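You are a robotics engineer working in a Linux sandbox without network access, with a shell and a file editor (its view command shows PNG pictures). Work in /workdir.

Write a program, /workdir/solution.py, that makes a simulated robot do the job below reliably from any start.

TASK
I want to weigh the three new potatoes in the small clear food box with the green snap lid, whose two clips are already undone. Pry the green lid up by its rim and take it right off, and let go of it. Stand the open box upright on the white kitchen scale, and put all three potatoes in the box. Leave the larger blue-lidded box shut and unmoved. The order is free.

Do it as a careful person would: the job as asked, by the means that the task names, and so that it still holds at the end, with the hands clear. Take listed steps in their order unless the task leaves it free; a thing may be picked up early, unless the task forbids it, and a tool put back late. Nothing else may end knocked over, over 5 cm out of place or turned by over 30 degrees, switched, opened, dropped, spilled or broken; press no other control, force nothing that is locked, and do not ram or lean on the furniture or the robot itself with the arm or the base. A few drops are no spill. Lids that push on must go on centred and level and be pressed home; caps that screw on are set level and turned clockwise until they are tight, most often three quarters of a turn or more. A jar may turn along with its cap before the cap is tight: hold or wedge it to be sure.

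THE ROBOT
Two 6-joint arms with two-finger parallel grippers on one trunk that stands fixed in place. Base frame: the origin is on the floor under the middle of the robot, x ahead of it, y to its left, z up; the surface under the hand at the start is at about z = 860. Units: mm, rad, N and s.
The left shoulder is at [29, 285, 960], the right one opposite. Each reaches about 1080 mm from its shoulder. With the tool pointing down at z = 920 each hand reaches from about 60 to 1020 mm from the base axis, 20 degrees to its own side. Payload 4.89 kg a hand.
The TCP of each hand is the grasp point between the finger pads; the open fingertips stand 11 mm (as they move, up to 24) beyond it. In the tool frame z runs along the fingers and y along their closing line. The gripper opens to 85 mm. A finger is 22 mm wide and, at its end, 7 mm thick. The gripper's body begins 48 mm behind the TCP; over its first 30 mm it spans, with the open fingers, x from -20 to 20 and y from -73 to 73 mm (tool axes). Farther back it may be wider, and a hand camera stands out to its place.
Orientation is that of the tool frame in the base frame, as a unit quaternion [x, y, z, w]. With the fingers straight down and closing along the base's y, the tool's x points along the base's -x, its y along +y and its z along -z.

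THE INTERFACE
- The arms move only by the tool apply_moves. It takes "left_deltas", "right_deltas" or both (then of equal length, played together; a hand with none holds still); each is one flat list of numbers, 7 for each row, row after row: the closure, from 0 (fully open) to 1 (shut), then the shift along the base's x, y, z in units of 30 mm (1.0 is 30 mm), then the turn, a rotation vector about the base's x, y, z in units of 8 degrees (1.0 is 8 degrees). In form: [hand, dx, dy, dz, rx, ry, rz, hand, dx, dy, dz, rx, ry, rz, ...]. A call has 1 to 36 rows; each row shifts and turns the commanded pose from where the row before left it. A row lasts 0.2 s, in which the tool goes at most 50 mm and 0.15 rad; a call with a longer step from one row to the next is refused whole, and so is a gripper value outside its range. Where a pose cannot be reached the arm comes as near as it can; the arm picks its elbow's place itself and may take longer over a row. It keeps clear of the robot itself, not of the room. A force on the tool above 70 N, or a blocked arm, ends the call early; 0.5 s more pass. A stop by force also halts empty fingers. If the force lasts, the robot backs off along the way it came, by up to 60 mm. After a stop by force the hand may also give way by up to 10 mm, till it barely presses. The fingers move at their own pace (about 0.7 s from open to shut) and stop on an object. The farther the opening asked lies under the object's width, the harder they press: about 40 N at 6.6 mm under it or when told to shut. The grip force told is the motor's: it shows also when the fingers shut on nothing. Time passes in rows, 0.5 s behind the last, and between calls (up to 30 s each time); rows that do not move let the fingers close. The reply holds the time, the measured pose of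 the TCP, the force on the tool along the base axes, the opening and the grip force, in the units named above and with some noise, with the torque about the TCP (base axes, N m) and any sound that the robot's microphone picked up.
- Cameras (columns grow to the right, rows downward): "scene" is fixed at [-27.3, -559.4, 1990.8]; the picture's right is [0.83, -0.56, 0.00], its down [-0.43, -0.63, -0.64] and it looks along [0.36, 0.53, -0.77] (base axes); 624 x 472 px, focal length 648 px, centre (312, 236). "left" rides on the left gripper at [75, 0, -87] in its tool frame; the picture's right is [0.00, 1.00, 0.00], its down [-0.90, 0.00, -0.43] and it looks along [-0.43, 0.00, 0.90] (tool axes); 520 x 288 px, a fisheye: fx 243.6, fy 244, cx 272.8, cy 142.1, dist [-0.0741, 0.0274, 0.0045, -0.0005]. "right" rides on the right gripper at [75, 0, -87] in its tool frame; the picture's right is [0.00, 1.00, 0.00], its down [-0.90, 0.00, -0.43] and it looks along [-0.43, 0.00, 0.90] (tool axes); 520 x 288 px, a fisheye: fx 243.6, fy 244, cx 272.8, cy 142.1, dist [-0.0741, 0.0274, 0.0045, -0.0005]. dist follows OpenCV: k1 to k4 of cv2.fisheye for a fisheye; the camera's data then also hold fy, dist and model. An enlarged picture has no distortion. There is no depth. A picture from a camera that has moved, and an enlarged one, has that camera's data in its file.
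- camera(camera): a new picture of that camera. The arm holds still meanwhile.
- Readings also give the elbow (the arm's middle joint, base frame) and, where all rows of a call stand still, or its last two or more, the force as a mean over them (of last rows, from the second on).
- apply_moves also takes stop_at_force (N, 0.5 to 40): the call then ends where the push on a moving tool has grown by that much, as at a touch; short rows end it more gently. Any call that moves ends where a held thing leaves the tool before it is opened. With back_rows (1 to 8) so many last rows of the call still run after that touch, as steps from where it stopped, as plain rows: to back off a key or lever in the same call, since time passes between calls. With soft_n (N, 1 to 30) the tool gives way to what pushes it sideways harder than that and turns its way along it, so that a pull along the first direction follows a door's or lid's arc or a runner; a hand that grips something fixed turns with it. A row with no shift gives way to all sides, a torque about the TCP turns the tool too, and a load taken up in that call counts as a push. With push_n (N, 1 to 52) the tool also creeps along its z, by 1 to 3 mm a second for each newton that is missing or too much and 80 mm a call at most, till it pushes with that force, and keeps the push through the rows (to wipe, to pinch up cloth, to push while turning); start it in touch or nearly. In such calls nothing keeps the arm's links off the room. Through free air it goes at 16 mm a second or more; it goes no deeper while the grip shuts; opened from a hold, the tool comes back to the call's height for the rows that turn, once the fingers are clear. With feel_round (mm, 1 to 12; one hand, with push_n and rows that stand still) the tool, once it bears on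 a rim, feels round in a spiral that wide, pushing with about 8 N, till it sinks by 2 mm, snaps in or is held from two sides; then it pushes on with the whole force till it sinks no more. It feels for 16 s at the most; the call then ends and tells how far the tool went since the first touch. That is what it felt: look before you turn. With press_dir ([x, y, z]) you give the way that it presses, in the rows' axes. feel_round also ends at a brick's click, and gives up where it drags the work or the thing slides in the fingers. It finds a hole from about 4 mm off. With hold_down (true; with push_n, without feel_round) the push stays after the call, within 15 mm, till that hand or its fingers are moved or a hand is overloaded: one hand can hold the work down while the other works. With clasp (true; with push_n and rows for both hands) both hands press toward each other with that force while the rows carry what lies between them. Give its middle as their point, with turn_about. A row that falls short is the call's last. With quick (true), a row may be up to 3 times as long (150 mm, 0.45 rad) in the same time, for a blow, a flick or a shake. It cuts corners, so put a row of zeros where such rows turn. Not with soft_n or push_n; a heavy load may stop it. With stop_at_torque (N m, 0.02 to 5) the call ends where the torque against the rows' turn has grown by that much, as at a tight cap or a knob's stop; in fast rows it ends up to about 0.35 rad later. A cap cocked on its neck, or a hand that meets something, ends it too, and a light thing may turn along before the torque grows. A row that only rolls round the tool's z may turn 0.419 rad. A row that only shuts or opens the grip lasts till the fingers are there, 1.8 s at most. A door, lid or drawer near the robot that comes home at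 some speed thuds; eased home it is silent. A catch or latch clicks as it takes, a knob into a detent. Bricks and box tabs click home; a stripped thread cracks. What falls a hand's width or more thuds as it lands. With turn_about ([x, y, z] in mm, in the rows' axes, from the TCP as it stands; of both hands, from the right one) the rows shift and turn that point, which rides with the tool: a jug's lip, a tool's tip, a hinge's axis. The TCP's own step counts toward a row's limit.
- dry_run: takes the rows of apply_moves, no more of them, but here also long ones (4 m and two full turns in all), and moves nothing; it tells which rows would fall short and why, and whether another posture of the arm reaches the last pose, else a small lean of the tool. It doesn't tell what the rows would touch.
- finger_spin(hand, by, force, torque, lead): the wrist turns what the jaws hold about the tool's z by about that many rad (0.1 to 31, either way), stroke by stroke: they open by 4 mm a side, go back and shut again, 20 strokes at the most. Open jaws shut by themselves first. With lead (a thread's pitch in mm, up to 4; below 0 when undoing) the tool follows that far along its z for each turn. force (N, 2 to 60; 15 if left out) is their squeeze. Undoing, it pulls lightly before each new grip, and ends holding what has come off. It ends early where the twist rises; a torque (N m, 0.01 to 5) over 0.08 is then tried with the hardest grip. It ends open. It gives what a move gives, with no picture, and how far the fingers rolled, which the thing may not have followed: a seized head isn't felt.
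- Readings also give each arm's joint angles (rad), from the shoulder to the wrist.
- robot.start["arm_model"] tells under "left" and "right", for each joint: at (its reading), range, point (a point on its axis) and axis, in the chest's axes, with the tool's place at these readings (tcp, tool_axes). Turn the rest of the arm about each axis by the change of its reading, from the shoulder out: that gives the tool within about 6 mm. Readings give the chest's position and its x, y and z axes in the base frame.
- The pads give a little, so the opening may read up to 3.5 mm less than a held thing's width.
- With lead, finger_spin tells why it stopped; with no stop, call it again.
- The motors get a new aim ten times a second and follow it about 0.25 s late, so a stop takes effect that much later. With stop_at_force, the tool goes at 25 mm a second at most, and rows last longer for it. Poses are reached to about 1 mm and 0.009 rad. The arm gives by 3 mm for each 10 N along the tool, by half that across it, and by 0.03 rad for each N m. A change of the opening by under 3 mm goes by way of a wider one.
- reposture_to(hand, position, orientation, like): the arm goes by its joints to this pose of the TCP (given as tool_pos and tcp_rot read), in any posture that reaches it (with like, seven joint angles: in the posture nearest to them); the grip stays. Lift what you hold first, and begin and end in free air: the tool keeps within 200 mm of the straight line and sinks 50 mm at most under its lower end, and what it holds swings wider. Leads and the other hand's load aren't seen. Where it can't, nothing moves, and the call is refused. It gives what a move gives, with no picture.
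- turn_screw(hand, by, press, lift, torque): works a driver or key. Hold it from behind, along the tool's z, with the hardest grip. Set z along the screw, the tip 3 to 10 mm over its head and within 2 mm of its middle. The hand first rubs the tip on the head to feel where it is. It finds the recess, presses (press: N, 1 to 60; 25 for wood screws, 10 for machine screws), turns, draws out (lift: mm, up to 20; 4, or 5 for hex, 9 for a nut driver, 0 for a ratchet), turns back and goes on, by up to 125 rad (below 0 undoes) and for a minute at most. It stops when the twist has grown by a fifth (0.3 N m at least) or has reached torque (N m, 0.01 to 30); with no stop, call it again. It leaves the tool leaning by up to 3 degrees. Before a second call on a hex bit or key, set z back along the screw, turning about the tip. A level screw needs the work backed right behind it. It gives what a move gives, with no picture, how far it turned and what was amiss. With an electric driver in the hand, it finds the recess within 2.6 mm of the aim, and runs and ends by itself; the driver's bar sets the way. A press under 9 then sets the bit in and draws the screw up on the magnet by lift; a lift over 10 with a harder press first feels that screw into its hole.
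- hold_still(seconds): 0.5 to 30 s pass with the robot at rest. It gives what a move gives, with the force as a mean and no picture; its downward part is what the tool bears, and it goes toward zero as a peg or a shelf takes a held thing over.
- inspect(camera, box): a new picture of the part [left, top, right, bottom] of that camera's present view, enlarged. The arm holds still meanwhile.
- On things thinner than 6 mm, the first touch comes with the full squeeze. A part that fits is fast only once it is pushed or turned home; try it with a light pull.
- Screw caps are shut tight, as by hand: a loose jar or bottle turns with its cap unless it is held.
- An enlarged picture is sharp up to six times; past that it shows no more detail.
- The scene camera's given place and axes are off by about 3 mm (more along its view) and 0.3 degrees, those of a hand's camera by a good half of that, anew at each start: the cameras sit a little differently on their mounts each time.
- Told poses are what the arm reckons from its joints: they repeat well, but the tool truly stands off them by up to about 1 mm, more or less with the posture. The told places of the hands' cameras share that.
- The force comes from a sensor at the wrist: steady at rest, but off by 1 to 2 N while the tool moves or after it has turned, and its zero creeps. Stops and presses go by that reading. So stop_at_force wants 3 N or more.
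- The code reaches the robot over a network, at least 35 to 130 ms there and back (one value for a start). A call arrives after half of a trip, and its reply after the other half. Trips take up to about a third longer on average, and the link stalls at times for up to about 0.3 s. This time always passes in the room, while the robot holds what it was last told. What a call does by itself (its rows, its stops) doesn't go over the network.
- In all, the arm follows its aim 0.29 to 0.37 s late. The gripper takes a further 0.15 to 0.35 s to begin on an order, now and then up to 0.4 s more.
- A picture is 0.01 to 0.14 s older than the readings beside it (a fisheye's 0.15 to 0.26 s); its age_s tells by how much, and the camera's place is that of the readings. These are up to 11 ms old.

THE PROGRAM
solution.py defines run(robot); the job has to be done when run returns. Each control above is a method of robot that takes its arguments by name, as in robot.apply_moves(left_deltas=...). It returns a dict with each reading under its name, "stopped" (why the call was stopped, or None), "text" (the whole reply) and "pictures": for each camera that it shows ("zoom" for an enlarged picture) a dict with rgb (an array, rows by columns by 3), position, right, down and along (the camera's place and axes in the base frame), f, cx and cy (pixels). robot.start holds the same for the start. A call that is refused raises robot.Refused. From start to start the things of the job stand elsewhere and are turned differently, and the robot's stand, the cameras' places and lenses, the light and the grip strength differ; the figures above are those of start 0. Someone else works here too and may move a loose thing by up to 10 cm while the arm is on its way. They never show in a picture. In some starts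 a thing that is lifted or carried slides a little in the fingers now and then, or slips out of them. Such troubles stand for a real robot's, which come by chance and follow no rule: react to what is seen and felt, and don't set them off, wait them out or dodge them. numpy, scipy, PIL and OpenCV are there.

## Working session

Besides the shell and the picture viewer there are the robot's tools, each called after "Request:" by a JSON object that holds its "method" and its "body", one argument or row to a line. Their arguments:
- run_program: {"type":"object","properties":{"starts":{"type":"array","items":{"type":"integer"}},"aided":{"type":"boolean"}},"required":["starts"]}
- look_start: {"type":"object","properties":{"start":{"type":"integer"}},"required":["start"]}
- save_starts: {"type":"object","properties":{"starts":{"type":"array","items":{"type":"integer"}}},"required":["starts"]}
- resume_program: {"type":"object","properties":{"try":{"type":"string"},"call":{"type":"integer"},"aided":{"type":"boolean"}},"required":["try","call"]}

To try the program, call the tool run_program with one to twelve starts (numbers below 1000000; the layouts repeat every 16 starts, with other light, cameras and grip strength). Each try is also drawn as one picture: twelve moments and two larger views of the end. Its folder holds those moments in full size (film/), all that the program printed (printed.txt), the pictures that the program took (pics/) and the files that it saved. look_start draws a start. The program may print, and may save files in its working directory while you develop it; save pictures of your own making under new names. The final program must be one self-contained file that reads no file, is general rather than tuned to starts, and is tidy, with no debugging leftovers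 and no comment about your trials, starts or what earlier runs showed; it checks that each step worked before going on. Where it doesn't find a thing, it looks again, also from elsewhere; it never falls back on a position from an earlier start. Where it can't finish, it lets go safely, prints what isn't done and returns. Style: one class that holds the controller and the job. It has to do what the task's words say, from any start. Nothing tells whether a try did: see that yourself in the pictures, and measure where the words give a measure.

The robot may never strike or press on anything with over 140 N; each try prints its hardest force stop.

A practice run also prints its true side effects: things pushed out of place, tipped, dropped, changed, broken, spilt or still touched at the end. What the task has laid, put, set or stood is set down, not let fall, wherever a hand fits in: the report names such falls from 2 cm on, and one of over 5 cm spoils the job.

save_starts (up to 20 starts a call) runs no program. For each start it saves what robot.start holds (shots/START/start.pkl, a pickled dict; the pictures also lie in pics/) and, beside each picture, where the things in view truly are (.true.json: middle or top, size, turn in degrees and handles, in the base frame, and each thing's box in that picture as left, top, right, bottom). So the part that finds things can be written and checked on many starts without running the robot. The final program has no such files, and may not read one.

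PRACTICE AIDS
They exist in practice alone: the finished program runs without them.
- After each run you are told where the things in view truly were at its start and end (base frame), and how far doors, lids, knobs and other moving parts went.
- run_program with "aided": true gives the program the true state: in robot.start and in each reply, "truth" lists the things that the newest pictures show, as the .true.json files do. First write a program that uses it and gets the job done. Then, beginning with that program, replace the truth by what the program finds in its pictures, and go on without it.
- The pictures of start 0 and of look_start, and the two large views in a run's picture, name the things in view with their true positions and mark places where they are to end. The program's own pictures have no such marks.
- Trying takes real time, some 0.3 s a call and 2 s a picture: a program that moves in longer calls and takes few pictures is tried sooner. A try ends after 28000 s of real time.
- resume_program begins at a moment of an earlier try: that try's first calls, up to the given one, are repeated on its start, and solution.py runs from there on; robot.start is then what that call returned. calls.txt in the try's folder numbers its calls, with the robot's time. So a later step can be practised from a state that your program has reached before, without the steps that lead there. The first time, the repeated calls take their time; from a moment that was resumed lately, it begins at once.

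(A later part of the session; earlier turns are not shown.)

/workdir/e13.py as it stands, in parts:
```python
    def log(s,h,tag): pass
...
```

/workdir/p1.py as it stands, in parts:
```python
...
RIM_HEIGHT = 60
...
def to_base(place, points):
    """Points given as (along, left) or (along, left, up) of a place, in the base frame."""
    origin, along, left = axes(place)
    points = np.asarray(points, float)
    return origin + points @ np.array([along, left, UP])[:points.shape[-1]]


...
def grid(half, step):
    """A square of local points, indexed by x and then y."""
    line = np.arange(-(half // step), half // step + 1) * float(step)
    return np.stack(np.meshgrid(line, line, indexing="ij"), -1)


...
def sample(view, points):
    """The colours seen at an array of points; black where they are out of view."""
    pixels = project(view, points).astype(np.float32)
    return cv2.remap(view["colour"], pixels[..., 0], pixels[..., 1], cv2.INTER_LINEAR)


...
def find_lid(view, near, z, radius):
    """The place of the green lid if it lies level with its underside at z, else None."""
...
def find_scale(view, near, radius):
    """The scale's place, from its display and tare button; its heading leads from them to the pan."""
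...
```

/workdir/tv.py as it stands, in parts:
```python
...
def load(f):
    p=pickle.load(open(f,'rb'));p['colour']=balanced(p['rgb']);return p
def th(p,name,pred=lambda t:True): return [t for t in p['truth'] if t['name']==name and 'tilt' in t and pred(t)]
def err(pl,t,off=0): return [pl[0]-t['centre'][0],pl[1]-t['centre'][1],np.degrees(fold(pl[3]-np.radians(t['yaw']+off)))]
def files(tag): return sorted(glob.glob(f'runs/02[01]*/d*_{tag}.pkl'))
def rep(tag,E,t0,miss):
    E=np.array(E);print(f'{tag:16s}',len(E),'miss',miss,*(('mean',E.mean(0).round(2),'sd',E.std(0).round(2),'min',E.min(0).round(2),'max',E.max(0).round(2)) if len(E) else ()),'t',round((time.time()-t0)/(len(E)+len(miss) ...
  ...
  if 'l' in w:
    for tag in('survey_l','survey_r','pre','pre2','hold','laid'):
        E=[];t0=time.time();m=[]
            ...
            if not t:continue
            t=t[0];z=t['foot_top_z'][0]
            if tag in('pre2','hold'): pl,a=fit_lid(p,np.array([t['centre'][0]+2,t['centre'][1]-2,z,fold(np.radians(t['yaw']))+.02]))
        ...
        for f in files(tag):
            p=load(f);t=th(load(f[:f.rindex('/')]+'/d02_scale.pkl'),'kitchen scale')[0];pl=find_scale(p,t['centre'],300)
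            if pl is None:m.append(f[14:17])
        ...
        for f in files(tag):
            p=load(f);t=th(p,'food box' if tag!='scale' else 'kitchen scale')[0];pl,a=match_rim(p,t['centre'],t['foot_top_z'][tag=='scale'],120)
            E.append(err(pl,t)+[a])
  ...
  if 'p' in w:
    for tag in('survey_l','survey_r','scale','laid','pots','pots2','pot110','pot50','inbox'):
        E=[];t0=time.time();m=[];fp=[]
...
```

```bash
cd /workdir; cat > t2.py <<'E'
from tv import *
def offset(view):
    dark=(view['colour'][215:275].max(-1)<0.42).astype(np.float32)
    mid=int(view['cx']);S=np.arange(-24,25)
    left=dark[:,mid-170:mid-70][:,::-1]
    cost=np.array([np.abs(left-dark[:,mid+70+s:mid+170+s]).mean() for s in S])
    return mid+S[cost.argmin()]/2-view['cx'],cost.min()
for tag,tag2,fn in(('survey_r','pre',0),('scale','survey_l',1)):
  R=[]
  for f in files(tag):
    p=load(f)
    if fn==0:t=th(p,'lid',lambda t:t['size'][0]<180)[0];pl=find_lid(p,t['centre'],975,50)
    else:t=th(p,'kitchen scale')[0];pl=find_scale(p,t['centre'],150)
    q=load(glob.glob(f[:f.rindex('/')]+f'/d*_{tag2}.pkl')[0])
    R.append([err(pl,t)[1],*offset(p),*offset(q),p['cx']])
  R=np.array(R);print(R.T.round(2))
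  for k in(1,3): c=np.polyfit(R[:,k],R[:,0],1);print(c,(np.polyval(c,R[:,k])-R[:,0]).std())
def match_rim2(view, near, z, radius,K=1,T=.012):
    def score(centre,angle,radius,step):
        points=to_base((centre[0],centre[1],z+RIM_HEIGHT,angle),grid(radius+96,step))
        c=np.log(sample(view,points)+0.1);grey=(1+K)*c[...,2]-K*c[...,0]
        m=int(96/step);n=len(grey)-2*m;total=0
        for normal,spots in (((1,0),[(78.5,y) for y in(-12,0,12)]),((0,1),[(x,42.3) for x in(-45,-22,0,22,45)]),((.707,.707),[(71.2,35)]),((.707,-.707),[(71.2,-35)])):
            w=grid(12,step);k=np.exp(-(w@normal)**2/2/1.2**2-(w@(normal[1],-normal[0]))**2/2/(6 if 0 in normal else 3.5)**2)
            g=cv2.filter2D(grey,-1,k/k.sum());s=np.round(np.array(normal)*6/step).astype(int)
            ridge=np.clip((g-np.maximum(np.roll(g,s,(0,1)),np.roll(g,-s,(0,1))))/T,0,None);ridge=ridge/(1+ridge)
            for i,j in np.round(np.vstack([spots,-np.array(spots)])/step).astype(int)+m: total=total+ridge[i:i+n,j:j+n]/20
        i,j=np.unravel_index(total.argmax(),total.shape)
        return total[i,j],*points[i+m,j+m,:2],angle
    _,x,y,a=max(score(near,a,radius,2) for a in np.radians(np.arange(-90,90,3)))
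    s,x,y,a=max(score((x,y),a+d,4,1) for d in np.radians(np.arange(-2,2.1,.5)))
    return np.array([x,y,z,a]),s
for K in(0,.5,1):
    for tag in('box','onscale','overbox','inbox','scale'):
        E=[];t0=time.time();m=[]
        for f in files(tag):
            p=load(f);t=th(p,'food box' if tag!='scale' else 'kitchen scale')[0];pl,a=match_rim2(p,t['centre'],t['foot_top_z'][tag=='scale'],120,K)
            E.append(err(pl,t)+[a])
        rep(f'{K} '+tag,E,t0,m)
E
python3 t2.py; sed -i "s/'pots','pots2','pot110'/'pots','pot110'/" tv.py; python3 tv.py p | tail -6
```

```text
[[  0.92   2.68   3.51   2.38   0.5    1.37   1.4    0.3    0.35  -0.88  -1.9    1.13   1.18]
 [ -0.8    0.2    1.2    0.7    2.7    2.7    3.2    1.7   -1.8   -1.3   -3.8    1.7   -1.3 ]
 [  0.06   0.04   0.13   0.05   0.05   0.05   0.06   0.06   0.05   0.08   0.06   0.06   0.04]
 [ -0.8    0.2    1.2    0.7    2.7    2.7    2.7    1.7   -1.8   -0.8   -3.8    1.7   -1.3 ]
 [  0.02   0.01   0.02   0.02   0.02   0.02   0.03   0.02   0.02   0.02   0.02   0.02   0.02]
 [272.8  272.8  272.8  272.8  272.8  272.8  272.8  272.8  272.8  272.8  272.8  272.8  272.8 ]]
[0.35888099 0.85573066] 1.1702006111825258
[0.36499133 0.85333353] 1.1800744911008207
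[[ -1.75  -1.25  -3.     0.25  -1.75  -2.25  -1.     0.    -0.25  -3.    -1.    -2.25   0.  ]
 [ -0.8   -2.3    1.2    3.2   -1.8   -2.3    1.7    2.2   -0.3   -1.8   -2.8   -2.8    0.7 ]
 [  0.07   0.06   0.07   0.19   0.05   0.09   0.16   0.06   0.11   0.07   0.18   0.09   0.12]
 [ -0.8   -2.3    1.7    3.7   -1.8   -2.3    1.7    2.2   -0.3   -1.8   -2.8   -2.8    0.7 ]
 [  0.03   0.03   0.04   0.11   0.04   0.12   0.04   0.03   0.05   0.04   0.14   0.03   0.09]
 [272.8  272.8  272.8  272.8  272.8  272.8  272.8  272.8  272.8  272.8  272.8  272.8  272.8 ]]
[ 0.29284346 -1.19432867] 0.9072113920773535
[ 0.26224342 -1.22838895] 0.9267956280651388
0 box            9 miss [] mean [-2.22 -0.86 -0.33  0.81] sd [1.48 1.8  0.58 0.11] min [-4.   -4.   -1.5   0.64] max [1.   3.05 0.5  0.93] t 0.68
0 onscale        9 miss [] mean [-3.   -0.11 -0.06  0.75] sd [1.88 1.1  0.28 0.14] min [-7.   -2.01 -0.5   0.49] max [-1.    2.    0.5   0.93] t 0.68
0 overbox        27 miss [] mean [-2.69  0.09  0.56  0.67] sd [1.83 1.61 1.44 0.08] min [-6.03 -2.02 -2.5   0.48] max [0.98 3.93 5.   0.81] t 0.68
0 inbox          27 miss [] mean [-6.45 -0.02  0.41  0.76] sd [10.5   1.22  0.76  0.15] min [-37.12  -2.    -0.5    0.43] max [0.01 3.   3.   0.93] t 0.65
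0 scale          13 miss [] mean [-52.72   9.47  -7.31   0.36] sd [46.21 13.38 21.11  0.04] min [-72.  -14.  -80.    0.3] max [103.65  21.58   3.5    0.44] t 0.61
0.5 box          9 miss [] mean [-3.21  2.7   0.06  0.76] sd [2.36 8.03 0.28 0.12] min [-8.   -4.   -0.5   0.59] max [ 0.   18.    0.5   0.93] t 0.6
0.5 onscale      9 miss [] mean [-2.44 -0.11 -0.11  0.76] sd [1.16 1.1  0.46 0.13] min [-4.99 -2.01 -1.    0.56] max [-1.    2.    0.5   0.93] t 0.61
0.5 overbox      27 miss [] mean [-2.83 -0.    0.19  0.68] sd [1.96 1.62 1.2  0.08] min [-6.03 -2.03 -2.5   0.5 ] max [0.98 3.93 2.   0.82] t 0.67
0.5 inbox        27 miss [] mean [-3.93 -0.1   0.13  0.77] sd [6.12 1.21 0.66 0.13] min [-34.11  -2.    -0.5    0.52] max [-0.99  3.    3.    0.93] t 0.65
0.5 scale        13 miss [] mean [-77.81  -5.98   4.46   0.37] sd [20.5  41.14 23.72  0.05] min [-134.03 -114.08  -10.      0.31] max [-67.54  21.58  86.     0.45] t 0.67
1 box            9 miss [] mean [-5.96  8.16  0.83  0.64] sd [2.77 8.43 1.45 0.11] min [-10.93  -4.    -1.     0.5 ] max [-1.01 17.    4.    0.86] t 0.7
1 onscale        9 miss [] mean [-2.44  0.   -0.17  0.76] sd [1.16 1.06 0.58 0.13] min [-4.99 -2.01 -1.5   0.57] max [-1.    2.    0.5   0.93] t 0.7
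1 overbox        27 miss [] mean [-2.82  0.03  0.09  0.69] sd [1.94 1.61 1.29 0.07] min [-6.01 -2.03 -3.5   0.5 ] max [0.98 3.93 2.   0.83] t 0.69
1 inbox          27 miss [] mean [-2.74 -0.08  0.04  0.78] sd [1.55 1.21 0.47 0.12] min [-5.99 -2.   -1.    0.58] max [-0.99  3.    1.    0.94] t 0.68
1 scale          13 miss [] mean [-77.96  -6.18   4.5    0.37] sd [20.44 41.02 23.71  0.04] min [-134.03 -114.08  -10.      0.32] max [-67.54  21.58  86.     0.45] t 0.68
pot pot110       28 miss [] mean [-1.01 -0.04 -5.58] sd [1.86 1.92 6.78] min [ -4.35  -4.   -15.03] max [ 2.11  4.2  10.57] t 0.11
   FP 1 [('5/d42_p', [685.0, 75.0])]
pot pot50        28 miss [] mean [-0.69  0.03 -5.57] sd [1.93 1.87 6.81] min [ -5.16  -2.63 -15.12] max [ 2.23  4.2  10.98] t 0.11
   FP 2 [('5/d35_p', [705.0, 60.0]), ('0/d35_p', [777.0, 140.0])]
pot inbox        54 miss [] mean [-1.02 -0.28 -5.58] sd [ 1.87  1.9  11.29] min [ -5.1   -3.32 -28.01] max [ 2.26  4.54 12.37] t 0.06
   FP 0 []
```

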